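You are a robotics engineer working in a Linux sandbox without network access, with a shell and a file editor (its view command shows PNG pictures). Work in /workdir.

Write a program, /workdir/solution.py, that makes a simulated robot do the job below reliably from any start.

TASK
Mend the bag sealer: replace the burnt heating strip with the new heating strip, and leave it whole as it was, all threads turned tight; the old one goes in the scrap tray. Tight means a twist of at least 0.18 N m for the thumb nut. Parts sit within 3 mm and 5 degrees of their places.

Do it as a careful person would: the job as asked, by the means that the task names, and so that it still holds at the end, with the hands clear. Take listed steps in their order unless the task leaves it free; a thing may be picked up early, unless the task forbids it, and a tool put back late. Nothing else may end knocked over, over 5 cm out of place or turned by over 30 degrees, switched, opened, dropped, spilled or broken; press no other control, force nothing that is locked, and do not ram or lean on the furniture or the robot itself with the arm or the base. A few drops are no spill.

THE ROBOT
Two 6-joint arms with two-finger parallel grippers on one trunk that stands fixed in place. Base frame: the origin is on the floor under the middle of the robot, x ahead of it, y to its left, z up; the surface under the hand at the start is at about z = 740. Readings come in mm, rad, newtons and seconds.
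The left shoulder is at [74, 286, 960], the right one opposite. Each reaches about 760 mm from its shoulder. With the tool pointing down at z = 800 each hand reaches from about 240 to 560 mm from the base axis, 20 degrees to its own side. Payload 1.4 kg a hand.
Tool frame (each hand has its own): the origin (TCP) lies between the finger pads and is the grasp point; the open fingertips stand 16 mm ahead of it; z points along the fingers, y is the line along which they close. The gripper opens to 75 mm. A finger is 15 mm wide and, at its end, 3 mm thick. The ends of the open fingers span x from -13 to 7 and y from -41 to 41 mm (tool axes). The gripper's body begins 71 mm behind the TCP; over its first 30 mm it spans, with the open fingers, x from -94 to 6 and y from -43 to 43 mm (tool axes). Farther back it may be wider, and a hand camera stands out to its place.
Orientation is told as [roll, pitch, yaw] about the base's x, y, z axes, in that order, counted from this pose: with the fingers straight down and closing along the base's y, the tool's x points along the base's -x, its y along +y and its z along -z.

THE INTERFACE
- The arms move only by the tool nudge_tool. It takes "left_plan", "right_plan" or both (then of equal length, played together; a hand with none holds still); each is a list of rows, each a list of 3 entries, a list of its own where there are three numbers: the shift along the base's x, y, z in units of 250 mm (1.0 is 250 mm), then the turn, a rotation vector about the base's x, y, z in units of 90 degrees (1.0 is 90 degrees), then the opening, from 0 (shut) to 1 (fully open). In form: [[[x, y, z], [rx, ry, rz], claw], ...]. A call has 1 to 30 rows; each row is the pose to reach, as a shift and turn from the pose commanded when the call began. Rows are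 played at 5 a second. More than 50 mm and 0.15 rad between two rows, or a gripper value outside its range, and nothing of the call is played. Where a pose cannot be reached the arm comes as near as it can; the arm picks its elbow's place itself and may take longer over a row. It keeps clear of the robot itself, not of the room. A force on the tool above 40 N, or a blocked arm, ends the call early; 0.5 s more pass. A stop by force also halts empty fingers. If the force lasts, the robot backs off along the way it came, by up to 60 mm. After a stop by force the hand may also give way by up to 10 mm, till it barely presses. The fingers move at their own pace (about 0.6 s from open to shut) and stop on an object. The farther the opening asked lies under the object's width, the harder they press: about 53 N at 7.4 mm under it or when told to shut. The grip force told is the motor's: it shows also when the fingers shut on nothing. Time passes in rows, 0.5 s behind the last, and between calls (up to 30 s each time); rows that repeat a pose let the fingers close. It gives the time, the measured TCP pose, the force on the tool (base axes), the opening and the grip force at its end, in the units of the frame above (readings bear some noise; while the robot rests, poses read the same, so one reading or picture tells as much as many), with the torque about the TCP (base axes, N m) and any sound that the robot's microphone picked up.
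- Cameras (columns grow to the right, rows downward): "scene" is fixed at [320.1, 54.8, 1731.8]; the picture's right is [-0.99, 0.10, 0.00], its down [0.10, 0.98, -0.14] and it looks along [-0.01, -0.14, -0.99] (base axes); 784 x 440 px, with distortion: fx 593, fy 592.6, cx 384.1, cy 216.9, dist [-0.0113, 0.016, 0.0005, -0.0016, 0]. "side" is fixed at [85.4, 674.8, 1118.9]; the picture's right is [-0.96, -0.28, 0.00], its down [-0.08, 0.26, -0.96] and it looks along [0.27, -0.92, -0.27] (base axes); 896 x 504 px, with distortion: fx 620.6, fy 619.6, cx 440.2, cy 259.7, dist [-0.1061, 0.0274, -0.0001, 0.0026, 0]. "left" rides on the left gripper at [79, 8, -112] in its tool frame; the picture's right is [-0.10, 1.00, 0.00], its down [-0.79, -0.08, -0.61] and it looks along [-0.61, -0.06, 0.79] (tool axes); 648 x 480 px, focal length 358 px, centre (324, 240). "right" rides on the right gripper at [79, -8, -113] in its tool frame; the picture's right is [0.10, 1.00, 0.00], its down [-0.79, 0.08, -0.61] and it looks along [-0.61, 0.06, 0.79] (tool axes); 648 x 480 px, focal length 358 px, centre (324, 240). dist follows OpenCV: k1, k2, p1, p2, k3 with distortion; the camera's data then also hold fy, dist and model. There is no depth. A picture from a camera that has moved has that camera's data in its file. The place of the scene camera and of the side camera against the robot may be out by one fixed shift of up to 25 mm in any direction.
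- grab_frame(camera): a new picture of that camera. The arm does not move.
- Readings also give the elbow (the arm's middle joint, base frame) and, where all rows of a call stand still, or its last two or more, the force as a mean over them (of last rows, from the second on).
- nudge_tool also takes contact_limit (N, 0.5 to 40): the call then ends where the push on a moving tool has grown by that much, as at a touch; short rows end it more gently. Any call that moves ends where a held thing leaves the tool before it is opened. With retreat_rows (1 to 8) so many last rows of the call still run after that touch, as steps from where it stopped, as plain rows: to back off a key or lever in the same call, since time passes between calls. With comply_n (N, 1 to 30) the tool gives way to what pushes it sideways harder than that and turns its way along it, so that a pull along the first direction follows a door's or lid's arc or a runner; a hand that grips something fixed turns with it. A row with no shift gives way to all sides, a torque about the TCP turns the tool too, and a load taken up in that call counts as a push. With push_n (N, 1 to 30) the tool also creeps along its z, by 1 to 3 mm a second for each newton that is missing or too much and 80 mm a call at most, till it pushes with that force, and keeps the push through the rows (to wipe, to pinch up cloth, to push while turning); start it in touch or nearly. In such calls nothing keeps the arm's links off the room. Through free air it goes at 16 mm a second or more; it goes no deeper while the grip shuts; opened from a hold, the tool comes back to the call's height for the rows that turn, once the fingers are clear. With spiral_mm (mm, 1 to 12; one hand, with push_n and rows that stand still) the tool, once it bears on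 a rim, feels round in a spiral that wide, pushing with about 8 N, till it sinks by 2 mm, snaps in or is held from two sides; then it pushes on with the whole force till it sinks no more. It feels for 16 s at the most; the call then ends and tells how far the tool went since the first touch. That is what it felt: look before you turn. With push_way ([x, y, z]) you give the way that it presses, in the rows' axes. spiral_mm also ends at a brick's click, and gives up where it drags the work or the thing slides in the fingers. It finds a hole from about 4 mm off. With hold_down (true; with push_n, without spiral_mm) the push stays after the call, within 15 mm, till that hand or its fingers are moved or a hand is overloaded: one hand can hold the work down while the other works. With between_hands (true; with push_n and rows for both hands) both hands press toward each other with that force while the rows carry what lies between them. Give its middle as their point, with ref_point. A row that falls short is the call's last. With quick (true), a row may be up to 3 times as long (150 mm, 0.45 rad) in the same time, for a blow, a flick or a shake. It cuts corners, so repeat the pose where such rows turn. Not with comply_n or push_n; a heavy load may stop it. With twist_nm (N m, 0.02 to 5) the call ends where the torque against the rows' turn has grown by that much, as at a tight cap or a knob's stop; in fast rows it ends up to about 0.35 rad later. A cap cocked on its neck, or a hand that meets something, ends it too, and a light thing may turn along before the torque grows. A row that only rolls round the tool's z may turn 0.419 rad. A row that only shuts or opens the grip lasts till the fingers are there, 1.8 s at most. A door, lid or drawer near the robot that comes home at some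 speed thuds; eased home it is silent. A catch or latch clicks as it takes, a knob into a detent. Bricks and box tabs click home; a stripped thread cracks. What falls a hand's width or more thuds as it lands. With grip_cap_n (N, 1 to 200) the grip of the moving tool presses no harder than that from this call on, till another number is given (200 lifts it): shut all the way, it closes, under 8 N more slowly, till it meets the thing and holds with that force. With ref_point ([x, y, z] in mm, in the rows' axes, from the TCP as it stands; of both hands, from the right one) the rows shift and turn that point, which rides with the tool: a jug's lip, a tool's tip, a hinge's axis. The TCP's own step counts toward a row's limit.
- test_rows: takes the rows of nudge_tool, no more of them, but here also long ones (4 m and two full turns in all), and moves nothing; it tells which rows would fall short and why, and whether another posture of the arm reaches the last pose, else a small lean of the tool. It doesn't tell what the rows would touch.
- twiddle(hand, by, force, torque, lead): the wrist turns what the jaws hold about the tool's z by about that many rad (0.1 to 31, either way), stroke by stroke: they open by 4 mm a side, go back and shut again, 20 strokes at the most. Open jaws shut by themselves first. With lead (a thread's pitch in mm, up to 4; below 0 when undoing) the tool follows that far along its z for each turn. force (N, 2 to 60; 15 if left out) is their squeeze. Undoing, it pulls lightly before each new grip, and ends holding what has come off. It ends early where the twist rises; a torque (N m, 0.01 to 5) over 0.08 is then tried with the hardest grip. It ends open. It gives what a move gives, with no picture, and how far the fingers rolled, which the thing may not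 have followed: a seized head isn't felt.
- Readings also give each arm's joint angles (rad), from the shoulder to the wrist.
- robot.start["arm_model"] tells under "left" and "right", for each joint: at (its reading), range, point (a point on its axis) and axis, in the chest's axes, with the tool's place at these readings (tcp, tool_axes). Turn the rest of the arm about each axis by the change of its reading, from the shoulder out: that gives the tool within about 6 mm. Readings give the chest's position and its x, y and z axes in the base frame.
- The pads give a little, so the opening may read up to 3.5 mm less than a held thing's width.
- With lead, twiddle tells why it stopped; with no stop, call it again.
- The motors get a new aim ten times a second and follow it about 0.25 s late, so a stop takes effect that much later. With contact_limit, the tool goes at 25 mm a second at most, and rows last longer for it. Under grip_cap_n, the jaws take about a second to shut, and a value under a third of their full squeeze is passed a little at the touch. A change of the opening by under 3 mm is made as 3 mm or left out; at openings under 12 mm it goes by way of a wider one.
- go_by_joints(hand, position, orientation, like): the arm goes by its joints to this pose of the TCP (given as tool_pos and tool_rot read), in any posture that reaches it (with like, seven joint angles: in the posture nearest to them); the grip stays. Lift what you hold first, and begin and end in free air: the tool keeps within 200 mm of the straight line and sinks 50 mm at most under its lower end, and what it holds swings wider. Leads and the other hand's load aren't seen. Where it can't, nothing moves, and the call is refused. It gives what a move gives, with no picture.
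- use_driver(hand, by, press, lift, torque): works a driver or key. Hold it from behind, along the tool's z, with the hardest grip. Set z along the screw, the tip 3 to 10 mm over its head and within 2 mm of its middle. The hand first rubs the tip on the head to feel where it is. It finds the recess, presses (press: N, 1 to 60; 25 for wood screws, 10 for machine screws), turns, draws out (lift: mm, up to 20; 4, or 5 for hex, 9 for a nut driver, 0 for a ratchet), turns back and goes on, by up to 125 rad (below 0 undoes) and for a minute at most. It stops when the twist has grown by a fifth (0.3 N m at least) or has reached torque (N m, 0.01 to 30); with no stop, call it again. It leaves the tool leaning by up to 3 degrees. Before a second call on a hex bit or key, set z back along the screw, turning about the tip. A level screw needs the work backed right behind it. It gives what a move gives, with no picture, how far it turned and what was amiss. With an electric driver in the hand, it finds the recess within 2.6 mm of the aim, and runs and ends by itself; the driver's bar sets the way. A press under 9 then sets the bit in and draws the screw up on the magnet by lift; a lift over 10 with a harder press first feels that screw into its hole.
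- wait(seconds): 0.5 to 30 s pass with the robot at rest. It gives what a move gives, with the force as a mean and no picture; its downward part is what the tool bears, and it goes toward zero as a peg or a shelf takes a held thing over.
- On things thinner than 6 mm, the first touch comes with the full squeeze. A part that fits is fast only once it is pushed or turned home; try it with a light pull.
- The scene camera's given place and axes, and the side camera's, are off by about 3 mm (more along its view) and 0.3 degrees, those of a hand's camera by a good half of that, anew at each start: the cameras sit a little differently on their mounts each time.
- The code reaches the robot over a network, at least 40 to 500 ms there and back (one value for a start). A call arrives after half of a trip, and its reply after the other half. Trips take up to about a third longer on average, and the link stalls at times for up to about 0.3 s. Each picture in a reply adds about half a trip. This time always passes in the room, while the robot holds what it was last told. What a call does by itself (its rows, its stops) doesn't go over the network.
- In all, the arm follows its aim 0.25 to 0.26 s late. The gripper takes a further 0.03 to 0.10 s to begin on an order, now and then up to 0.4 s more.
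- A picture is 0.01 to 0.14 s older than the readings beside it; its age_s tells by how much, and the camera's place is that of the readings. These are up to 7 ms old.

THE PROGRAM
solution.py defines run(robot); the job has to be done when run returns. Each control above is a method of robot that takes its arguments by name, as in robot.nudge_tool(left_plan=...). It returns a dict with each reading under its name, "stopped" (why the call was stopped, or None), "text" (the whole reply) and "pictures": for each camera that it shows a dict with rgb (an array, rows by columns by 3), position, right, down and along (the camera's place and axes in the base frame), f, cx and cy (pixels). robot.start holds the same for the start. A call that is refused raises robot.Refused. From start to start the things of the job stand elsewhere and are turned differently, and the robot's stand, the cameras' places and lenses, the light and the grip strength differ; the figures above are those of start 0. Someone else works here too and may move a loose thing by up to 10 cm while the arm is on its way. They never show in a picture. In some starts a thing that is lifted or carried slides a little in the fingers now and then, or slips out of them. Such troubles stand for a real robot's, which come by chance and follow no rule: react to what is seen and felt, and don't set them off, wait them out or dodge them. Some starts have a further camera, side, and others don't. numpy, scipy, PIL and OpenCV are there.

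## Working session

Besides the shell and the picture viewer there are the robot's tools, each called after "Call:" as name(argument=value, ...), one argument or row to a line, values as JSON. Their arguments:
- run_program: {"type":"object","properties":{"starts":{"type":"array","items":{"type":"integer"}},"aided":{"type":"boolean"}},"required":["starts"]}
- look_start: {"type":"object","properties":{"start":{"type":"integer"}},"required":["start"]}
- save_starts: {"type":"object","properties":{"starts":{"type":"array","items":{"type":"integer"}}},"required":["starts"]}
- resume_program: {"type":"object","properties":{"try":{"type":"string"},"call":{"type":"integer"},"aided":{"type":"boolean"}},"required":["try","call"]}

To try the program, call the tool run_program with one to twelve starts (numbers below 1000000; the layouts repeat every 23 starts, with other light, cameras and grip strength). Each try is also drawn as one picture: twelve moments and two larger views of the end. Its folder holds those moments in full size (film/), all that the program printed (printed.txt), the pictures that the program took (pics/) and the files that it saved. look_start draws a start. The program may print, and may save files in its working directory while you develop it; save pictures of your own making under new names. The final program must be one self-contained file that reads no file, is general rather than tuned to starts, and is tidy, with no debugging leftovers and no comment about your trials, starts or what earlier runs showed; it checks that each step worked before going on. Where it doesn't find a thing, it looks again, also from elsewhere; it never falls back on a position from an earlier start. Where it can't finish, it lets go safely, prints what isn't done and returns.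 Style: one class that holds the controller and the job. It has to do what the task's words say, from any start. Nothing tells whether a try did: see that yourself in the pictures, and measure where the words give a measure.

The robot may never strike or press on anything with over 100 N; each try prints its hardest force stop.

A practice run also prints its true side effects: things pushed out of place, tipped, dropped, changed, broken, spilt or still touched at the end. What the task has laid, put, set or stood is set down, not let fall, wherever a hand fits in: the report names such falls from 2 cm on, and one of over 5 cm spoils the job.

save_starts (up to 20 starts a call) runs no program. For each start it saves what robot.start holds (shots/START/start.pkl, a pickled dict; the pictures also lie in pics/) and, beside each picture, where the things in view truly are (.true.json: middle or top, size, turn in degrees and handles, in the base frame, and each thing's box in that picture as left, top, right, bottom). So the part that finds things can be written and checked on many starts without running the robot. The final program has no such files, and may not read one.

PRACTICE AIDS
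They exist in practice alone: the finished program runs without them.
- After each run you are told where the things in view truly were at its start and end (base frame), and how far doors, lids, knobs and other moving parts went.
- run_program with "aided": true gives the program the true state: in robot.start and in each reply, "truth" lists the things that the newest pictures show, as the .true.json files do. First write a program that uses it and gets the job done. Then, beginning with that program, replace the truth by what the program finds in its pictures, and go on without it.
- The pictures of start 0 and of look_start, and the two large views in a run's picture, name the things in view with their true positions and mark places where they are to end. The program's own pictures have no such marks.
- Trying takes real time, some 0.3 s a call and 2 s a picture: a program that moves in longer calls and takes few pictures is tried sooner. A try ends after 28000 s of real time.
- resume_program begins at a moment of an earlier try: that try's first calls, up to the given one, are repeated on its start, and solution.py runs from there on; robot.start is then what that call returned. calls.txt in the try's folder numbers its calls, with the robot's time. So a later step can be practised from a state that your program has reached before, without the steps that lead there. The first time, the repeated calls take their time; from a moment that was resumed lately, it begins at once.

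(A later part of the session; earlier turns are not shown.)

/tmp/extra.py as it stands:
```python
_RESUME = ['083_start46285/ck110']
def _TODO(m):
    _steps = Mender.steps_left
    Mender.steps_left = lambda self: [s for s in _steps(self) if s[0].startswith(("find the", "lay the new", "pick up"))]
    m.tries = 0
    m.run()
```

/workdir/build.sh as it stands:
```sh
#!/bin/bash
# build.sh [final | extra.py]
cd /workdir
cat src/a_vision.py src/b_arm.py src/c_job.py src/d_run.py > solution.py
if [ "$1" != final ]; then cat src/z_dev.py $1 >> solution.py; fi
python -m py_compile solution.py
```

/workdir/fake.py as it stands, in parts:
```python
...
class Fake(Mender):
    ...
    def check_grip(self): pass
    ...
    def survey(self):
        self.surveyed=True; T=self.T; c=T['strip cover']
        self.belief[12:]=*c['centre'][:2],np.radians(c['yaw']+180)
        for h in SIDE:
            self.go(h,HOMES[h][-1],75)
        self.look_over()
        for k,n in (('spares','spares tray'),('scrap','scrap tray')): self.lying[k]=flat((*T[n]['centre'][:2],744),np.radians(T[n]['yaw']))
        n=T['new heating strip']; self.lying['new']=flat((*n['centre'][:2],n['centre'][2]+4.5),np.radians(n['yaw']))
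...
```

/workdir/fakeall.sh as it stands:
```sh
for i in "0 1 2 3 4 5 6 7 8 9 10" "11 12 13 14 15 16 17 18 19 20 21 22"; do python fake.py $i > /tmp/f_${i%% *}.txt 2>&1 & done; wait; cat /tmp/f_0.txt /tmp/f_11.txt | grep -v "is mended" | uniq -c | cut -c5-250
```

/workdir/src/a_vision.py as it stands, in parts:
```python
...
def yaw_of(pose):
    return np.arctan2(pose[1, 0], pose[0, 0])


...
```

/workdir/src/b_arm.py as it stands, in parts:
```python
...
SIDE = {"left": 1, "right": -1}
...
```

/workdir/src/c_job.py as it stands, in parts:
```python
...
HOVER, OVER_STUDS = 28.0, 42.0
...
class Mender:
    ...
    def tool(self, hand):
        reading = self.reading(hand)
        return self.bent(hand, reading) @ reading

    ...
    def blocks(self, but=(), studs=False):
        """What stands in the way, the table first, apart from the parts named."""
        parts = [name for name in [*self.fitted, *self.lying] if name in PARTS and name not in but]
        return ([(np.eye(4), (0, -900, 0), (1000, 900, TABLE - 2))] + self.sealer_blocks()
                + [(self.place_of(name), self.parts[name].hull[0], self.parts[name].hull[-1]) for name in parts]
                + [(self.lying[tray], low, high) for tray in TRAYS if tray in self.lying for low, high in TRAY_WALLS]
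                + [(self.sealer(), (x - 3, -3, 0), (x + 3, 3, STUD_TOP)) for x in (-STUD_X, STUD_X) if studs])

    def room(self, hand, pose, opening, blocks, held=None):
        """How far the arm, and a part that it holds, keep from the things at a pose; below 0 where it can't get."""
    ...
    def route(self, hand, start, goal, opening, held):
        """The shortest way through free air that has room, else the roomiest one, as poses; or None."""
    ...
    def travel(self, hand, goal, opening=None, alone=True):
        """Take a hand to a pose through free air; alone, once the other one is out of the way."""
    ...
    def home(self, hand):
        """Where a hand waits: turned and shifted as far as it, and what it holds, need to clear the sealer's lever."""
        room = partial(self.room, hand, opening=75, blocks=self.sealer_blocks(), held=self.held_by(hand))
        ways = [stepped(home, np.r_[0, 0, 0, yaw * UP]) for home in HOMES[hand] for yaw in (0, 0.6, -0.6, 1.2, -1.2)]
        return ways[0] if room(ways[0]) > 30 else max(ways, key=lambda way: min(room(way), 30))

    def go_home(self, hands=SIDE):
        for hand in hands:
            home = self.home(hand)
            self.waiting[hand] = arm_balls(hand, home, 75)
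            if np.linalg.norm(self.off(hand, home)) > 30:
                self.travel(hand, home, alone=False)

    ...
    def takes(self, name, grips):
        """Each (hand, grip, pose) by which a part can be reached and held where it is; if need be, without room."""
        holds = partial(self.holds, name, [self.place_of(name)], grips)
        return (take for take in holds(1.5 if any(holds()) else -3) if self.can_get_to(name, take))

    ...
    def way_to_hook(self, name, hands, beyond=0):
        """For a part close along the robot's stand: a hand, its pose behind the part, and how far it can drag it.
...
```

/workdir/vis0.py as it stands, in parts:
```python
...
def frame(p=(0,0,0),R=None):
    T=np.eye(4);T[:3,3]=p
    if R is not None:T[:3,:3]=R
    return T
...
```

```bash
cd /workdir && cp -r src src_bak17 && ./build.sh final && awk 'length>120' src/[a-d]*.py; cat fake.py | head -70; time bash fakeall.sh
```

```text
"""Dry run of the planning with a kinematic stand-in for the robot (dev only)."""
import sys, pickle, json, glob, time, numpy as np
from types import SimpleNamespace as NS
src=''.join(open('/workdir/src/'+f).read() for f in ('a_vision.py','b_arm.py','c_job.py','d_run.py'))
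S=NS(); G={'L':lambda *a:0,'tw':lambda *a:0}; exec(compile(src,'sol','exec'),G); globals().update(G)
def truth(s):
    d={}
    for f in glob.glob(f'/workdir/shots/{s}/**/*.true.json',recursive=True):
        for t in json.load(open(f))['things']:
            if 'centre' in t: d.setdefault(t['name'],t)
    return d
class Fake(Mender):
    def __init__(self,s):
        st=pickle.load(open(f'/workdir/shots/{s}/start.pkl','rb')); self.now={}
        self.state=st
        self.now={h:Mender.reading(self,h) for h in SIDE}
        Mender.__init__(self,NS(start=st,grab_frame=self.grab)); self.T=truth(s); self.notes=[]; self.rows=0
    def reading(self,h): return self.now[h]
    def play(self,hand,poses,openings=None,touching=False,**o):
        openings=np.broadcast_to(self.opening[hand] if openings is None else openings,len(poses)); self.opening[hand]=float(openings[-1])
        for p in poses:
            if linkage(hand,p)[2]<-8: self.notes.append('LIMIT%.0f'%linkage(hand,p)[2]); break
        lf=self.T.get('bag sealer leaflet',dict(centre=(2000,0),yaw=-90,size=(0,0))); Q=flat((*lf['centre'][:2],740),np.radians(lf['yaw'])); Q=Q@flat((0,0,0),np.pi*(Q[0,1]<0))
        blk=[(Q@frame((0,-lf['size'][1]/2,0),turn([-28*DEG,0,0])),(-210,0,0),(210,20,300))]
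        self.leaf=min(getattr(self,'leaf',999),min(gap(arm_balls(hand,p,30),blk) for p in poses[::2]+poses[-1:]))
        o=arm_balls(OTHER[hand],self.now[OTHER[hand]],75)
        for p in poses[::2]+poses[-1:] if self.surveyed and 'new' in self.lying|self.fitted else []:
            a=arm_balls(hand,p,40); self.apart=min(self.apart,(np.linalg.norm(a[:,None,:3]-o[None,:,:3],axis=2)-a[:,None,3]-o[None,:,3]).min())
        self.now[hand]=self.sent[hand]=poses[-1]; self.rows+=len(poses)+3.5
        self.state=dict(self.state); self.state[hand+'_finger_force']=0; self.state[f'{hand}_grip_width']=max(self.opening[hand],self.width)
    width=24; apart=999
    def grasp(self,name,hand,pose): self.width=2*PARTS[name].half[1]-1; Mender.grasp(self,name,hand,pose); self.width=24; self.notes.append(f'{name}:{hand[0]}{np.degrees(np.arccos(-self.tool(hand)[2,2])):.0f}')
    def check_grip(self): pass
    def glance(self): pass
    def other_views(self,moving): return []
    def shut_on(self,thing,hand): self.set_fingers(hand,0); return True
    def look(self,hand): return Mender.look(self,hand) if sys._getframe(1).f_code.co_name in ('look_over','<listcomp>') else None
    def see_sealer(self,v,span=8): return self.sealer()
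    def see_part(self,v,name,guess): return guess
    def see_held(self,v): return True
    def comes_off(self,name,hand,pose):
        if 'old' in self.fitted: self.hold(name,hand,pose); del self.fitted[name]; return True
    def moment(self,hand): return 1.0*any(self.fitted.get(n)==0 and n not in self.tight for n in NUTS)
    def check_seat(self,*a): pass
    def is_seated(self,*a): return True
    def tray_moved(self,n): return False
    def find_things(self): self.go_home()
    def plan_turning(self,name):
        p=Mender.plan_turning(self,name); 0; return p
    def put(self,pose,tray=None): self.notes.append('->(%.0f,%.0f)'%(*pose[:2,3],)); Mender.put(self,pose)
    def grab(self,camera):
        p=dict(self.robot.start['pictures'][camera]); p['rgb']=np.full_like(p['rgb'],150)
        if camera!='scene':
            T=self.now[camera]@self.camera[camera]; p.update(position=T[:3,3],right=T[:3,0],down=T[:3,1],along=T[:3,2])
        return dict(pictures={camera:p})
    def spot_sealer(self,v,shown=0): return self.sealer()
    def survey(self):
        self.surveyed=True; T=self.T; c=T['strip cover']
        self.belief[12:]=*c['centre'][:2],np.radians(c['yaw']+180)
        for h in SIDE:
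            self.go(h,HOMES[h][-1],75)
        self.look_over()
        for k,n in (('spares','spares tray'),('scrap','scrap tray')): self.lying[k]=flat((*T[n]['centre'][:2],744),np.radians(T[n]['yaw']))
        n=T['new heating strip']; self.lying['new']=flat((*n['centre'][:2],n['centre'][2]+4.5),np.radians(n['yaw']))
if __name__=='__main__':
    for s in (map(int,sys.argv[1:]) if sys.argv[1:] else range(23)):
        m=Fake(s); t=time.process_time()
        try: m.run(); r='ok'
        except Setback as e: r='SETBACK '+str(e)
        print(s,r,' '.join(m.notes),'t%.0f cpu%.0f leaf%.0f apart%.0f'%(m.rows*.2,time.process_time()-t,m.leaf,m.apart),flush=True)
  1 0 ok ->(315,10) ->(300,-50) cover:r0 ->(375,-95) old:r0 ->(326,146) new:r0 cover:r0 front:l25 rear:r10 t722 cpu10 leaf100 apart130
  1 1 ok ->(330,145) ->(300,-290) cover:r0 ->(390,85) old:l20 ->(383,282) new:r0 cover:r0 front:l15 rear:r0 t711 cpu10 leaf102 apart242
  1 2 ok ->(420,145) ->(300,-290) cover:r0 ->(345,-50) old:l10 ->(366,228) new:r0 cover:r0 front:l15 rear:r10 t714 cpu10 leaf103 apart242
  1 3 ok ->(360,100) ->(285,-260) cover:r0 ->(300,-410) old:r0 ->(375,-80) old:l0 ->(377,194) new:r0 cover:r0 front:l20 rear:r10 t751 cpu12 leaf102 apart174
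  1 4 ok ->(300,160) ->(300,-260) cover:r0 ->(345,-20) old:l0 ->(344,268) new:r0 cover:r0 front:l15 rear:r0 t708 cpu10 leaf999 apart263
  1 5 ok ->(300,175) ->(300,-275) cover:r0 ->(345,-35) old:l0 ->(391,277) new:r0 cover:r0 front:l15 rear:r10 t714 cpu10 leaf97 apart261
  1 6 ok ->(375,40) ->(375,-50) cover:r0 ->(240,190) old:r0 ->(300,-125) old:l0 ->(438,143) new:r0 cover:r0 front:l25 rear:r0 t741 cpu13 leaf138 apart93
  1 7 ok ->(345,25) ->(330,-50) cover:r0 ->(375,-95) old:r0 ->(364,136) new:r0 cover:r0 front:r15 rear:r0 t681 cpu8 leaf88 apart165
  1 8 ok ->(390,175) ->(330,-245) cover:r0 ->(405,-230) old:l10 ->(383,276) new:r0 cover:r0 front:l15 rear:r15 t715 cpu14 leaf999 apart256
  1 Traceback (most recent call last):
  1   File "/workdir/fake.py", line 68, in <module>
  1     try: m.run(); r='ok'
  1          ~~~~~^^
  1   File "sol", line 1942, in run
  1   File "sol", line 1857, in lay_ready
  1   File "sol", line 1534, in park
  1   File "sol", line 1437, in drag_out
  1   File "sol", line 960, in match_part
  1   File "sol", line 437, in locate
  1   File "sol", line 374, in hunt
  1   File "sol", line 346, in lay_out
  1 AttributeError: 'NoneType' object has no attribute 'pose'
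  1 11 ok ->(300,85) ->(345,-320) cover:r0 ->(330,-125) old:l10 ->(361,200) new:r0 cover:r0 front:l15 rear:r15 t691 cpu11 leaf107 apart198
  1 12 ok ->(315,70) ->(330,-5) cover:r0 ->(525,-110) old:r0 ->(319,157) new:r0 cover:r0 front:l15 rear:r0 t688 cpu16 leaf46 apart119
  1 13 ok ->(300,85) ->(360,-290) cover:r0 ->(360,-95) old:l20 ->(385,193) new:r0 cover:r0 front:l15 rear:r15 t702 cpu9 leaf94 apart235
  1 14 ok ->(375,145) ->(315,-275) cover:r0 ->(225,-215) old:r0 ->(450,25) old:l0 ->(406,271) new:r0 cover:r0 front:l35 rear:r0 t761 cpu12 leaf999 apart153
  1 15 ok ->(330,-5) ->(240,-380) cover:r0 ->(420,70) old:r0 ->(348,146) new:r0 cover:r0 front:r15 rear:r10 t712 cpu11 leaf134 apart150
  1 16 ok ->(345,250) ->(345,-335) cover:r0 ->(345,-140) old:r0 ->(338,145) new:r0 cover:r0 front:l15 rear:r15 t683 cpu10 leaf100 apart141
  1 17 ok ->(420,370) ->(315,-200) cover:r0 ->(285,-290) old:l0 ->(461,255) new:r0 cover:r0 front:l15 rear:r10 t737 cpu16 leaf999 apart278
  1 18 ok ->(375,40) ->(300,-350) cover:r0 ->(345,-185) old:r0 ->(336,150) new:r0 cover:r0 front:r15 rear:r15 t693 cpu10 leaf999 apart134
  1 19 ok ->(345,10) ->(315,-380) cover:r0 ->(360,-200) old:r0 ->(361,126) new:r0 cover:r0 front:r15 rear:r10 t710 cpu8 leaf99 apart166
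  1 20 ok ->(390,85) ->(300,-440) cover:r0 ->(240,-200) old:r0 ->(405,10) old:l0 ->(433,180) new:r0 cover:r0 front:r30 rear:r15 t738 cpu11 leaf999 apart213
  1 21 ok ->(420,250) ->(375,-275) cover:r0 ->(375,-80) old:r0 ->(347,146) new:r0 cover:r0 front:l15 rear:r10 t704 cpu8 leaf71 apart141
  1 22 ok ->(315,85) ->(315,-380) cover:r0 ->(330,-200) old:r0 ->(390,85) old:l0 ->(338,276) new:r0 cover:r0 front:l15 rear:r10 t754 cpu11 leaf82 apart194
real	2m15.880s
user	3m51.438s
sys	0m0.:00s
```

```bash
cd /workdir && python - <<'EOF'
s=open('fake.py').read()
s=s.replace("    def check_grip(self): pass\n","""    def check_grip(self): pass
    def drag_out(self,name):
        for _ in range(3):
            hook=self.way_to_hook(name,SIDE)
            if not hook or self.tries%3==2 and any(self.takes(name,self.parts[name].grips)): break
            self.travel(hook.hand,frame((HOVER,0,HOVER))@hook.tool); self.lying[name]=frame((hook.far+1,0,0))@self.lying[name]; self.notes.append('drag'); self.go_home()
""")
open('fake.py','w').write(s)
EOF
python fake.py 9 10 | cut -c1-200; cat mc2all.sh; (timeout 560 bash mc2all.sh 8 cover,new,front,rear 2>&1 | tail -20 | cut -c1-250)
```

```text
Setback: no free way for the right hand.
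Setback: no free way for the right hand.
The sealer is mended.
9 ok new:l34 ->(270,-155) ->(405,250) ->(255,-380) cover:r0 ->(375,55) old:r0 ->(326,144) new:r0 cover:r0 front:l15 rear:r10 t743 cpu15 leaf105 apart133
The sealer is mended.
10 ok ->(315,-35) ->(300,-365) cover:r0 ->(405,55) old:r0 ->(390,-260) old:r30 ->(396,159) new:r0 cover:r0 front:r15 rear:r15 t718 cpu13 leaf999 apart93
export OMP_NUM_THREADS=1 OPENBLAS_NUM_THREADS=1
rm -f /tmp/mc_*.pkl
for i in "0 1 2 3 4 5 6 7 8 9 10" "11 12 13 14 15 16 17 18 19 20 21 22"; do python mc2.py $1 $2 $i > /tmp/m_${i%% *}.txt 2>&1 & done; wait
cat /tmp/m_0.txt /tmp/m_11.txt > /tmp/mc.txt
awk '/^SUM/{n[$2]+=$3;p[$2]+=$4;f[$2]+=$5;t[$2]+=$6;c[$2]+=$7}END{for(k in n)print k,n[k],"retry",p[k],"FAIL",f[k],"tight",t[k],"cpu",c[k]}' /tmp/mc.txt; grep -i "error" /tmp/mc.txt | head
front 184 retry 0 FAIL 0 tight 0 cpu 199.877
new 184 retry 0 FAIL 0 tight 1 cpu 104.851
rear 184 retry 0 FAIL 0 tight 4 cpu 219.469
cover 184 retry 0 FAIL 1 tight 1 cpu 238.2
```

```bash
cd /workdir && cat > t51.py <<'EOF'
from fake import *
m=Fake(9); m.survey(); name='new'; p0=m.lying[name].copy()
print(p0[:3,3])
for tries in (0,1):
 m.tries=tries
 for X in range(156,186,2):
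  pose=p0.copy(); pose[0,3]=X; m.lying[name]=pose; t=time.process_time()
  w=m.way_to_hook(name,SIDE)
  if not w: print(X,None,end='; '); continue
  goal=frame((HOVER,0,HOVER))@w.tool
  r=m.route(w.hand,m.home(w.hand),goal,0,None)
  print(X,w.hand[0],'%.0f'%np.degrees(np.arcsin(w.tool[2,1])),'yaw%.0f'%np.degrees(yaw_of(w.tool)),w.far,'room%.0f'%m.room(w.hand,goal,0,m.blocks([],True)),'route',bool(r),'%.1fs'%(time.process_time()-t),end='; ')
 print()
EOF
python t51.py
```

```text
[ 178.  -143.   748.5]
156 None; 158 r 50 yaw-90 22 room25 route True 0.1s; 160 r 50 yaw-90 20 room25 route True 0.1s; 162 r 44 yaw-90 28 room25 route True 0.1s; 164 r 44 yaw-90 26 room25 route True 0.1s; 166 r 38 yaw-90 24 room26 route True 0.1s; 168 r 38 yaw-90 22 room26 route True 0.1s; 170 r 33 yaw-90 20 room26 route True 0.1s; 172 r 33 yaw-90 18 room26 route True 0.1s; 174 r 33 yaw-90 16 room26 route True 0.1s; 176 r 28 yaw-90 14 room26 route True 0.1s; 178 r 28 yaw-90 12 room25 route True 0.1s; 180 r 28 yaw-90 10 room24 route True 0.0s; 182 r 24 yaw-90 8 room23 route True 0.0s; 184 r 24 yaw-90 6 room22 route True 0.0s; 
156 None; 158 None; 160 r 50 yaw-90 20 room25 route True 0.1s; 162 r 50 yaw-90 18 room25 route True 0.1s; 164 r 44 yaw-90 26 room25 route True 0.1s; 166 r 44 yaw-90 24 room25 route True 0.1s; 168 r 38 yaw-90 22 room26 route True 0.1s; 170 r 38 yaw-90 20 room26 route True 0.1s; 172 r 33 yaw-90 18 room26 route True 0.1s; 174 r 33 yaw-90 16 room26 route True 0.1s; 176 r 33 yaw-90 14 room26 route True 0.1s; 178 r 28 yaw-90 12 room25 route True 0.1s; 180 r 28 yaw-90 10 room24 route True 0.0s; 182 r 28 yaw-90 8 room23 route True 0.0s; 184 r 24 yaw-90 6 room22 route True 0.0s; 
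```

```bash
cd /workdir && sed -i "s/            self.travel(hook.hand,frame((HOVER/            self.set_fingers(hook.hand,0); self.travel(hook.hand,frame((HOVER/" fake.py && python fake.py 9 | cut -c1-200; ./build.sh
```

```text
The sealer is mended.
9 ok drag new:l15 ->(270,-155) ->(405,250) ->(300,-35) cover:r0 ->(375,55) old:r0 ->(326,144) new:r0 cover:r0 front:l15 rear:r10 t746 cpu10 leaf105 apart78
```

Call:
run_program(
  starts=[226,227,228,229,230,231,232,233,234,235,236,239],
)

```text
start 226: the program ran to its end; ended at 774 s after 346 calls; force stops 0; side effects: none; picture: runs/087_start226/film.png
truly, at the start (base frame, mm): bag sealer middle [460.0, -228.0, 803.0], turned -100.0 degrees; new heating strip middle [221.0, -241.0, 748.0], turned -91.0 degrees; strip cover middle [469.0, -201.0, 823.0], turned -100.0 degrees; thumb nut middle [487.0, -95.0, 836.0], turned -100.0 degrees; thumb nut middle [451.0, -308.0, 836.0], turned -100.0 degrees; burnt heating strip middle [469.0, -201.0, 821.0], turned -100.0 degrees; scrap tray top [361.0, 126.0, 744.0], turned -174.0 degrees; sealer arm middle [418.0, -499.0, 958.0], turned to 140.0 degrees (shut 0.0, open 140.0); spares tray middle [246.0, -206.0, 748.0], turned -101.0 degrees; scrap tray middle [361.0, 126.0, 748.0], turned -174.0 degrees; bag sealer leaflet middle [677.0, -177.0, 873.0], turned -92.0 degrees
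truly, at the end (base frame, mm): bag sealer middle [460.0, -228.0, 803.0], turned -100.0 degrees; new heating strip middle [470.0, -201.0, 821.0], turned -100.0 degrees; strip cover middle [470.0, -201.0, 823.0], turned -100.0 degrees; thumb nut middle [487.0, -95.0, 836.0], turned -159.0 degrees; thumb nut middle [451.0, -308.0, 836.0], turned -155.0 degrees; burnt heating strip middle [366.0, 135.0, 748.0], turned -173.0 degrees; scrap tray top [361.0, 126.0, 744.0], turned -174.0 degrees; sealer arm middle [418.0, -499.0, 958.0], turned to 140.0 degrees (shut 0.0, open 140.0); spares tray middle [246.0, -206.0, 748.0], turned -101.0 degrees; scrap tray middle [361.0, 126.0, 748.0], turned -174.0 degrees
truly, parts that move: sealer arm turns from 0 (shut) to 140 (open) degrees: 140 at the start, 140 to 140 on the way, 140 at the end
The sealer is mended.
cpu 30

start 227: the program ran to its end; ended at 1098 s after 593 calls; force stops 0; side effects: none; picture: runs/087_start227/film.png
truly, at the start (base frame, mm): bag sealer middle [531.0, -188.0, 803.0], turned -92.0 degrees; new heating strip middle [345.0, -244.0, 748.0], turned 82.0 degrees; strip cover middle [536.0, -160.0, 823.0], turned -92.0 degrees; thumb nut middle [540.0, -52.0, 836.0], turned -92.0 degrees; thumb nut middle [532.0, -268.0, 836.0], turned -92.0 degrees; burnt heating strip middle [536.0, -160.0, 821.0], turned -92.0 degrees; scrap tray top [433.0, 180.0, 744.0], turned 162.0 degrees; spares tray middle [350.0, -227.0, 748.0], turned -102.0 degrees; sealer arm middle [525.0, -462.0, 958.0], turned to 140.0 degrees (shut 0.0, open 140.0); scrap tray middle [433.0, 180.0, 748.0], turned 162.0 degrees
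truly, at the end (base frame, mm): bag sealer middle [530.0, -188.0, 803.0], turned -92.0 degrees; new heating strip middle [534.0, -160.0, 821.0], turned 88.0 degrees; strip cover middle [536.0, -160.0, 823.0], turned -92.0 degrees; thumb nut middle [538.0, -52.0, 836.0], turned -110.0 degrees; thumb nut middle [354.0, -419.0, 753.0], turned -45.0 degrees; burnt heating strip middle [445.0, 179.0, 748.0], turned 162.0 degrees; scrap tray top [433.0, 180.0, 744.0], turned 162.0 degrees; spares tray middle [351.0, -225.0, 748.0], turned -101.0 degrees; sealer arm middle [526.0, -462.0, 958.0], turned to 140.0 degrees (shut 0.0, open 140.0); scrap tray middle [433.0, 180.0, 748.0], turned 162.0 degrees
truly, parts that move: sealer arm turns from 0 (shut) to 140 (open) degrees: 140 at the start, 140 to 140 on the way, 140 at the end
Setback: the fingers don't get around the rear nut.
Setback: the rear nut slipped out of the fingers.
Setback: the rear nut isn't where it was.
Setback: the rear nut isn't where it seemed to be.
Setback: the rear nut isn't where it seemed to be.
Setback: the rear nut isn't where it seemed to be.
Setback: the rear nut isn't where it seemed to be.
Setback: the rear nut isn't where it seemed to be.
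Not done: pick up the rear nut; screw the rear nut on.
cpu 136

start 228: the program ran to its end; ended at 931 s after 395 calls; force stops 0; side effects: none; picture: runs/087_start228/film.png
truly, at the start (base frame, mm): bag sealer middle [487.0, -99.0, 803.0], turned -82.0 degrees; new heating strip middle [270.0, -209.0, 748.0], turned -94.0 degrees; strip cover middle [487.0, -71.0, 823.0], turned -82.0 degrees; thumb nut middle [472.0, 36.0, 836.0], turned -82.0 degrees; thumb nut middle [502.0, -177.0, 836.0], turned -82.0 degrees; burnt heating strip middle [487.0, -71.0, 821.0], turned -82.0 degrees; scrap tray top [347.0, 146.0, 744.0], turned 180.0 degrees; sealer arm middle [529.0, -370.0, 958.0], turned to 140.0 degrees (shut 0.0, open 140.0); scrap tray middle [347.0, 146.0, 748.0], turned 180.0 degrees; spares tray middle [249.0, -181.0, 748.0], turned -80.0 degrees; bag sealer leaflet middle [672.0, -124.0, 873.0], turned -89.0 degrees
truly, at the end (base frame, mm): bag sealer middle [488.0, -99.0, 803.0], turned -82.0 degrees; new heating strip middle [488.0, -69.0, 821.0], turned -82.0 degrees; strip cover middle [488.0, -70.0, 823.0], turned -82.0 degrees; thumb nut middle [473.0, 37.0, 836.0], turned -134.0 degrees; thumb nut middle [503.0, -177.0, 836.0], turned -140.0 degrees; burnt heating strip middle [361.0, 150.0, 748.0], turned 180.0 degrees; scrap tray top [347.0, 146.0, 744.0], turned -180.0 degrees; sealer arm middle [530.0, -370.0, 958.0], turned to 140.0 degrees (shut 0.0, open 140.0); spares tray middle [249.0, -181.0, 748.0], turned -81.0 degrees; scrap tray middle [347.0, 146.0, 748.0], turned -180.0 degrees
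truly, parts that move: sealer arm turns from 0 (shut) to 140 (open) degrees: 140 at the start, 140 to 140 on the way, 140 at the end
The sealer is mended.
cpu 34

start 229: the program ran to its end; ended at 932 s after 413 calls; force stops 0; side effects: none; picture: runs/087_start229/film.png
truly, at the start (base frame, mm): bag sealer middle [478.0, -62.0, 803.0], turned -90.0 degrees; new heating strip middle [248.0, -108.0, 748.0], turned -100.0 degrees; strip cover middle [482.0, -34.0, 823.0], turned -90.0 degrees; thumb nut middle [483.0, 74.0, 836.0], turned -90.0 degrees; thumb nut middle [482.0, -142.0, 836.0], turned -90.0 degrees; burnt heating strip middle [482.0, -34.0, 821.0], turned -90.0 degrees; scrap tray top [338.0, 276.0, 744.0], turned -171.0 degrees; spares tray middle [243.0, -107.0, 748.0], turned -100.0 degrees; sealer arm middle [481.0, -336.0, 958.0], turned to 140.0 degrees (shut 0.0, open 140.0); scrap tray middle [338.0, 276.0, 748.0], turned -171.0 degrees; bag sealer leaflet middle [674.0, 7.0, 873.0], turned -93.0 degrees
truly, at the end (base frame, mm): bag sealer middle [477.0, -62.0, 803.0], turned -90.0 degrees; new heating strip middle [482.0, -34.0, 821.0], turned -90.0 degrees; strip cover middle [482.0, -34.0, 823.0], turned -90.0 degrees; thumb nut middle [482.0, 74.0, 836.0], turned -149.0 degrees; thumb nut middle [481.0, -142.0, 836.0], turned -145.0 degrees; burnt heating strip middle [338.0, 271.0, 748.0], turned 8.0 degrees; scrap tray top [338.0, 276.0, 744.0], turned -171.0 degrees; sealer arm middle [481.0, -336.0, 958.0], turned to 140.0 degrees (shut 0.0, open 140.0); scrap tray middle [338.0, 276.0, 748.0], turned -171.0 degrees; spares tray middle [243.0, -107.0, 748.0], turned -100.0 degrees
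truly, parts that move: sealer arm turns from 0 (shut) to 140 (open) degrees: 140 at the start, 140 to 140 on the way, 140 at the end
The sealer is mended.
cpu 36

start 230: the program ran to its end; ended at 819 s after 369 calls; force stops 0; side effects: none; picture: runs/087_start230/film.png
truly, at the start (base frame, mm): bag sealer middle [472.0, -126.0, 803.0], turned -97.0 degrees; new heating strip middle [277.0, -247.0, 748.0], turned -95.0 degrees; strip cover middle [480.0, -98.0, 823.0], turned -97.0 degrees; thumb nut middle [493.0, 9.0, 836.0], turned -97.0 degrees; thumb nut middle [466.0, -206.0, 836.0], turned -97.0 degrees; scrap tray top [326.0, 146.0, 744.0], turned 174.0 degrees; sealer arm middle [441.0, -398.0, 958.0], turned to 140.0 degrees (shut 0.0, open 140.0); spares tray middle [256.0, -241.0, 748.0], turned -101.0 degrees; scrap tray middle [326.0, 146.0, 748.0], turned 174.0 degrees; bag sealer leaflet middle [674.0, -124.0, 873.0], turned -91.0 degrees
truly, at the end (base frame, mm): bag sealer middle [472.0, -125.0, 803.0], turned -97.0 degrees; new heating strip middle [479.0, -97.0, 821.0], turned -97.0 degrees; strip cover middle [480.0, -97.0, 823.0], turned -97.0 degrees; thumb nut middle [492.0, 9.0, 836.0], turned -93.0 degrees; thumb nut middle [466.0, -205.0, 836.0], turned -136.0 degrees; burnt heating strip middle [330.0, 152.0, 748.0], turned 173.0 degrees; scrap tray top [326.0, 146.0, 744.0], turned 174.0 degrees; sealer arm middle [442.0, -398.0, 958.0], turned to 140.0 degrees (shut 0.0, open 140.0); spares tray middle [256.0, -241.0, 748.0], turned -101.0 degrees; scrap tray middle [326.0, 146.0, 748.0], turned 174.0 degrees
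truly, parts that move: sealer arm turns from 0 (shut) to 140 (open) degrees: 140 at the start, 140 to 140 on the way, 140 at the end
The sealer is mended.
cpu 33

start 231: the program ran to its end; ended at 839 s after 353 calls; force stops 0; side effects: none; picture: runs/087_start231/film.png
truly, at the start (base frame, mm): bag sealer middle [468.0, -73.0, 803.0], turned -99.0 degrees; new heating strip middle [283.0, -43.0, 748.0], turned 107.0 degrees; strip cover middle [476.0, -46.0, 823.0], turned -99.0 degrees; thumb nut middle [493.0, 60.0, 836.0], turned -99.0 degrees; thumb nut middle [460.0, -153.0, 836.0], turned -99.0 degrees; scrap tray top [383.0, 282.0, 744.0], turned -174.0 degrees; sealer arm middle [431.0, -345.0, 958.0], turned to 140.0 degrees (shut 0.0, open 140.0); spares tray middle [295.0, -78.0, 748.0], turned -86.0 degrees; scrap tray middle [383.0, 282.0, 748.0], turned -174.0 degrees
truly, at the end (base frame, mm): bag sealer middle [468.0, -73.0, 803.0], turned -98.0 degrees; new heating strip middle [476.0, -45.0, 821.0], turned 82.0 degrees; strip cover middle [476.0, -45.0, 823.0], turned -98.0 degrees; thumb nut middle [491.0, 61.0, 836.0], turned -154.0 degrees; thumb nut middle [460.0, -153.0, 836.0], turned -168.0 degrees; burnt heating strip middle [386.0, 257.0, 748.0], turned 6.0 degrees; scrap tray top [383.0, 282.0, 744.0], turned -174.0 degrees; sealer arm middle [432.0, -345.0, 958.0], turned to 140.0 degrees (shut 0.0, open 140.0); scrap tray middle [383.0, 282.0, 748.0], turned -174.0 degrees; spares tray middle [295.0, -78.0, 748.0], turned -86.0 degrees
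truly, parts that move: sealer arm turns from 0 (shut) to 140 (open) degrees: 140 at the start, 140 to 140 on the way, 140 at the end
The sealer is mended.
cpu 34

start 232: the program ran to its end; ended at 797 s after 360 calls; force stops 0; side effects: none; picture: runs/087_start232/film.png
truly, at the start (base frame, mm): bag sealer middle [446.0, -79.0, 803.0], turned -88.0 degrees; new heating strip middle [237.0, -75.0, 748.0], turned -92.0 degrees; strip cover middle [449.0, -51.0, 823.0], turned -88.0 degrees; thumb nut middle [445.0, 57.0, 836.0], turned -88.0 degrees; thumb nut middle [454.0, -159.0, 836.0], turned -88.0 degrees; burnt heating strip middle [449.0, -51.0, 821.0], turned -88.0 degrees; scrap tray top [366.0, 228.0, 744.0], turned -161.0 degrees; sealer arm middle [461.0, -353.0, 958.0], turned to 140.0 degrees (shut 0.0, open 140.0); scrap tray middle [366.0, 228.0, 748.0], turned -161.0 degrees; spares tray middle [232.0, -75.0, 748.0], turned -92.0 degrees; bag sealer leaflet middle [673.0, -18.0, 873.0], turned -95.0 degrees
truly, at the end (base frame, mm): bag sealer middle [446.0, -79.0, 803.0], turned -88.0 degrees; new heating strip middle [449.0, -50.0, 821.0], turned -87.0 degrees; strip cover middle [450.0, -50.0, 823.0], turned -88.0 degrees; thumb nut middle [444.0, 57.0, 836.0], turned -146.0 degrees; thumb nut middle [453.0, -159.0, 836.0], turned -134.0 degrees; burnt heating strip middle [375.0, 224.0, 748.0], turned 18.0 degrees; scrap tray top [366.0, 228.0, 744.0], turned -161.0 degrees; sealer arm middle [462.0, -353.0, 958.0], turned to 140.0 degrees (shut 0.0, open 140.0); scrap tray middle [366.0, 228.0, 748.0], turned -161.0 degrees; spares tray middle [232.0, -75.0, 748.0], turned -92.0 degrees
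truly, parts that move: sealer arm turns from 0 (shut) to 140 (open) degrees: 140 at the start, 140 to 140 on the way, 140 at the end
The sealer is mended.
cpu 33

start 233: the program ran to its end; ended at 819 s after 375 calls; force stops 0; side effects: none; picture: runs/087_start233/film.png
truly, at the start (base frame, mm): bag sealer middle [467.0, -121.0, 803.0], turned -98.0 degrees; new heating strip middle [275.0, -66.0, 748.0], turned -90.0 degrees; strip cover middle [475.0, -94.0, 823.0], turned -98.0 degrees; thumb nut middle [490.0, 13.0, 836.0], turned -98.0 degrees; thumb nut middle [460.0, -201.0, 836.0], turned -98.0 degrees; scrap tray top [377.0, 194.0, 744.0], turned 180.0 degrees; sealer arm middle [432.0, -393.0, 958.0], turned to 140.0 degrees (shut 0.0, open 140.0); spares tray middle [270.0, -66.0, 748.0], turned -90.0 degrees; scrap tray middle [377.0, 194.0, 748.0], turned 180.0 degrees
truly, at the end (base frame, mm): bag sealer middle [466.0, -121.0, 803.0], turned -98.0 degrees; new heating strip middle [475.0, -93.0, 821.0], turned -98.0 degrees; strip cover middle [475.0, -93.0, 823.0], turned -98.0 degrees; thumb nut middle [489.0, 13.0, 836.0], turned -163.0 degrees; thumb nut middle [459.0, -201.0, 836.0], turned -145.0 degrees; burnt heating strip middle [403.0, 171.0, 748.0], turned -2.0 degrees; scrap tray top [377.0, 194.0, 744.0], turned 180.0 degrees; sealer arm middle [433.0, -393.0, 958.0], turned to 140.0 degrees (shut 0.0, open 140.0); scrap tray middle [377.0, 194.0, 748.0], turned 180.0 degrees; spares tray middle [270.0, -66.0, 748.0], turned -90.0 degrees
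truly, parts that move: sealer arm turns from 0 (shut) to 140 (open) degrees: 140 at the start, 140 to 140 on the way, 140 at the end
The sealer is mended.
cpu 33

start 234: the program ran to its end; ended at 910 s after 353 calls; force stops 0; side effects: none; picture: runs/087_start234/film.png
truly, at the start (base frame, mm): bag sealer middle [442.0, -47.0, 803.0], turned -97.0 degrees; new heating strip middle [243.0, -80.0, 748.0], turned 88.0 degrees; strip cover middle [450.0, -20.0, 823.0], turned -97.0 degrees; thumb nut middle [463.0, 87.0, 836.0], turned -97.0 degrees; thumb nut middle [436.0, -127.0, 836.0], turned -97.0 degrees; scrap tray top [344.0, 268.0, 744.0], turned 178.0 degrees; sealer arm middle [410.0, -319.0, 958.0], turned to 140.0 degrees (shut 0.0, open 140.0); spares tray middle [248.0, -53.0, 748.0], turned -90.0 degrees; scrap tray middle [344.0, 268.0, 748.0], turned 178.0 degrees; bag sealer leaflet middle [675.0, 57.0, 873.0], turned -85.0 degrees
truly, at the end (base frame, mm): bag sealer middle [442.0, -47.0, 803.0], turned -97.0 degrees; new heating strip middle [450.0, -19.0, 821.0], turned 83.0 degrees; strip cover middle [450.0, -19.0, 823.0], turned -97.0 degrees; thumb nut middle [463.0, 88.0, 836.0], turned -161.0 degrees; thumb nut middle [435.0, -127.0, 836.0], turned -168.0 degrees; burnt heating strip middle [359.0, 262.0, 748.0], turned -2.0 degrees; scrap tray top [344.0, 268.0, 744.0], turned 178.0 degrees; sealer arm middle [410.0, -319.0, 958.0], turned to 140.0 degrees (shut 0.0, open 140.0); scrap tray middle [344.0, 268.0, 748.0], turned 178.0 degrees; spares tray middle [248.0, -53.0, 748.0], turned -90.0 degrees
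truly, parts that move: sealer arm turns from 0 (shut) to 140 (open) degrees: 140 at the start, 140 to 140 on the way, 140 at the end
Setback: the strip cover isn't where it was.
The sealer is mended.
cpu 39

start 235: the program ran to its end; ended at 815 s after 365 calls; force stops 0; side effects: none; picture: runs/087_start235/film.png
truly, at the start (base frame, mm): bag sealer middle [445.0, -44.0, 803.0], turned -89.0 degrees; new heating strip middle [221.0, -89.0, 748.0], turned 93.0 degrees; strip cover middle [449.0, -16.0, 823.0], turned -89.0 degrees; thumb nut middle [447.0, 92.0, 836.0], turned -89.0 degrees; thumb nut middle [451.0, -124.0, 836.0], turned -89.0 degrees; burnt heating strip middle [449.0, -16.0, 821.0], turned -89.0 degrees; scrap tray top [391.0, 277.0, 744.0], turned 177.0 degrees; spares tray middle [245.0, -61.0, 748.0], turned -99.0 degrees; sealer arm middle [454.0, -318.0, 958.0], turned to 140.0 degrees (shut 0.0, open 140.0); scrap tray middle [391.0, 277.0, 748.0], turned 177.0 degrees
truly, at the end (base frame, mm): bag sealer middle [445.0, -44.0, 803.0], turned -89.0 degrees; new heating strip middle [448.0, -15.0, 821.0], turned 91.0 degrees; strip cover middle [449.0, -15.0, 823.0], turned -89.0 degrees; thumb nut middle [447.0, 92.0, 836.0], turned -152.0 degrees; thumb nut middle [451.0, -124.0, 836.0], turned -120.0 degrees; burnt heating strip middle [405.0, 283.0, 748.0], turned -3.0 degrees; scrap tray top [391.0, 277.0, 744.0], turned 177.0 degrees; sealer arm middle [455.0, -318.0, 958.0], turned to 140.0 degrees (shut 0.0, open 140.0); scrap tray middle [391.0, 277.0, 748.0], turned 177.0 degrees; spares tray middle [244.0, -61.0, 748.0], turned -99.0 degrees
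truly, parts that move: sealer arm turns from 0 (shut) to 140 (open) degrees: 140 at the start, 140 to 140 on the way, 140 at the end
Setback: the strip cover isn't where it was.
The sealer is mended.
cpu 38

start 236: the program ran to its end; ended at 864 s after 356 calls; force stops 0; side effects: none; picture: runs/087_start236/film.png
truly, at the start (base frame, mm): bag sealer middle [460.0, -120.0, 803.0], turned -104.0 degrees; new heating strip middle [254.0, -145.0, 748.0], turned 95.0 degrees; strip cover middle [471.0, -94.0, 823.0], turned -104.0 degrees; thumb nut middle [497.0, 11.0, 836.0], turned -104.0 degrees; thumb nut middle [445.0, -199.0, 836.0], turned -104.0 degrees; burnt heating strip middle [471.0, -94.0, 821.0], turned -104.0 degrees; scrap tray top [438.0, 143.0, 744.0], turned -180.0 degrees; sealer arm middle [397.0, -387.0, 958.0], turned to 140.0 degrees (shut 0.0, open 140.0); spares tray middle [281.0, -122.0, 748.0], turned -84.0 degrees; scrap tray middle [438.0, 143.0, 748.0], turned -180.0 degrees; bag sealer leaflet middle [722.0, -174.0, 873.0], turned -100.0 degrees
truly, at the end (base frame, mm): bag sealer middle [459.0, -120.0, 803.0], turned -104.0 degrees; new heating strip middle [470.0, -93.0, 821.0], turned 76.0 degrees; strip cover middle [471.0, -94.0, 823.0], turned -104.0 degrees; thumb nut middle [496.0, 11.0, 836.0], turned -159.0 degrees; thumb nut middle [444.0, -198.0, 836.0], turned -178.0 degrees; burnt heating strip middle [439.0, 118.0, 748.0], turned -179.0 degrees; scrap tray top [438.0, 143.0, 744.0], turned -180.0 degrees; sealer arm middle [398.0, -387.0, 958.0], turned to 140.0 degrees (shut 0.0, open 140.0); spares tray middle [281.0, -122.0, 748.0], turned -84.0 degrees; scrap tray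 middle [438.0, 143.0, 748.0], turned -180.0 degrees
truly, parts that move: sealer arm turns from 0 (shut) to 140 (open) degrees: 140 at the start, 140 to 140 on the way, 140 at the end
The sealer is mended.
cpu 42

start 239: the program ran to its end; ended at 1016 s after 420 calls; force stops 0; side effects: none; picture: runs/087_start239/film.png
truly, at the start (base frame, mm): bag sealer middle [434.0, -133.0, 803.0], turned -99.0 degrees; new heating strip middle [178.0, -143.0, 744.0], turned 90.0 degrees; strip cover middle [443.0, -106.0, 823.0], turned -99.0 degrees; thumb nut middle [460.0, 0.0, 836.0], turned -99.0 degrees; thumb nut middle [425.0, -213.0, 836.0], turned -99.0 degrees; scrap tray top [326.0, 144.0, 744.0], turned -178.0 degrees; spares tray middle [271.0, -161.0, 748.0], turned -92.0 degrees; sealer arm middle [394.0, -405.0, 958.0], turned to 140.0 degrees (shut 0.0, open 140.0); scrap tray middle [326.0, 144.0, 748.0], turned -178.0 degrees; bag sealer leaflet middle [676.0, -97.0, 873.0], turned -81.0 degrees
truly, at the end (base frame, mm): bag sealer middle [434.0, -133.0, 803.0], turned -99.0 degrees; new heating strip middle [443.0, -106.0, 821.0], turned 81.0 degrees; strip cover middle [443.0, -105.0, 823.0], turned -99.0 degrees; thumb nut middle [459.0, 1.0, 836.0], turned -158.0 degrees; thumb nut middle [425.0, -213.0, 836.0], turned -148.0 degrees; burnt heating strip middle [335.0, 144.0, 748.0], turned -178.0 degrees; scrap tray top [326.0, 144.0, 744.0], turned -178.0 degrees; sealer arm middle [395.0, -404.0, 958.0], turned to 140.0 degrees (shut 0.0, open 140.0); spares tray middle [271.0, -161.0, 748.0], turned -92.0 degrees; scrap tray middle [326.0, 144.0, 748.0], turned -178.0 degrees
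truly, parts that move: sealer arm turns from 0 (shut) to 140 (open) degrees: 140 at the start, 140 to 140 on the way, 140 at the end
The sealer is mended.
cpu 40
```

```bash
cd /workdir && grep -n "SETBACK\|STRAY\|EXAM\|CHECKPOINT\|spot \|> park\|> fetch\|> recover\|> screw\|roll" runs/087_start227/log.txt | uniq -f2 | sed -e "s/shift.*'new': '/new /" | cut -c1-190 | tail -50
```

```text
207: 369.6 #151 CHECKPOINT lift 151
220: 383.2 #160 CHECKPOINT put 160
231: 398.4 #168 CHECKPOINT lift 168
244: 411.1 #178 CHECKPOINT put 178
246: 411.1 #178 > fetch new
259: 426.2 #187 CHECKPOINT lift 187
346: 488.1 #228 CHECKPOINT install 228
348: 488.1 #228 > fetch cover
358: 501.7 #235 CHECKPOINT lift 235
402: 538.2 #256 CHECKPOINT install 256
403: 538.2 #256 > screw_on front
406: 538.2 #256 > fetch front
419: 553.9 #265 CHECKPOINT lift 265
438: 568.4 #274 CHECKPOINT start_nut 274
490: 703.4 #324 CHECKPOINT screw_on 324
491: 703.4 #324 > screw_on rear
494: 703.4 #324 > fetch rear
501: 712.9 #329 !! SETBACK approach the fingers don't get around the rear nut
521: 719.1 #336 CHECKPOINT regroup 336
523: 719.1 #336 > screw_on rear
526: 719.1 #336 > fetch rear
536: 733.7 #343 CHECKPOINT lift 343
539: 734.9 #344 !! SETBACK start_nut the rear nut slipped out of the fingers
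562: 740.6 #351    STRAY rear (7.0, 13) [ 338.8 -400.4  766. ] [-0.  -0.   0.1] truth []
575: 772.1 #375 CHECKPOINT regroup 375
577: 772.1 #375 > recover
586: 777.7 #378    EXAMINED rear (7.0, 13) 26.0  [ 337.6 -423.8  766. ] [  0.    0.  -25.8]
587: 777.7 #378 > way_to_roll rear
588: 777.7 #378    roll ('right', '[ 334.6 -422.4  764.7] [180.   25.  154.2]', '[ 397.5 -447.5  760.6] [   0.   55. -135.]') cpu 0.89
594: 784.7 #381 !! SETBACK approach the rear nut isn't where it was
619: 793.2 #388    STRAY rear (7.0, 13) [ 520.  -268.2  855. ] [-0.   0.  -0.2] truth []
632: 824.7 #412 CHECKPOINT regroup 412
634: 824.7 #412 > recover
643: 829.4 #415 !! SETBACK examine the rear nut isn't where it seemed to be
662: 836.0 #420    STRAY rear (7.0, 13) [487.9 -53.1 766. ] [ 0.  -0.  27.9] truth []
675: 867.5 #444 CHECKPOINT regroup 444
677: 867.5 #444 > recover
681: 867.5 #444 !! SETBACK examine the rear nut isn't where it seemed to be
819: 920.9 #473    STRAY rear (7.0, 13) [480.5 -84.3 766. ] [ 0.  -0.  27.7] truth []
833: 952.4 #498 CHECKPOINT regroup 498
835: 952.4 #498 > recover
839: 952.4 #498 !! SETBACK examine the rear nut isn't where it seemed to be
882: 956.9 #504    STRAY rear (7.0, 13) [ 341.7 -400.6  766. ] [ -0.   -0.  -12.1] truth []
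895: 991.8 #528 CHECKPOINT regroup 528
897: 991.8 #528 > recover
906: 997.4 #531 !! SETBACK examine the rear nut isn't where it seemed to be
1032:1052.6 #562    STRAY rear (7.0, 13) [ 347.1 -427.5  766.2] [ -0.   -0.  -40.4] truth []
1046:1084.0 #587 CHECKPOINT regroup 587
1048:1084.0 #587 > recover
1057:1089.7 #590 !! SETBACK examine the rear nut isn't where it seemed to be
```

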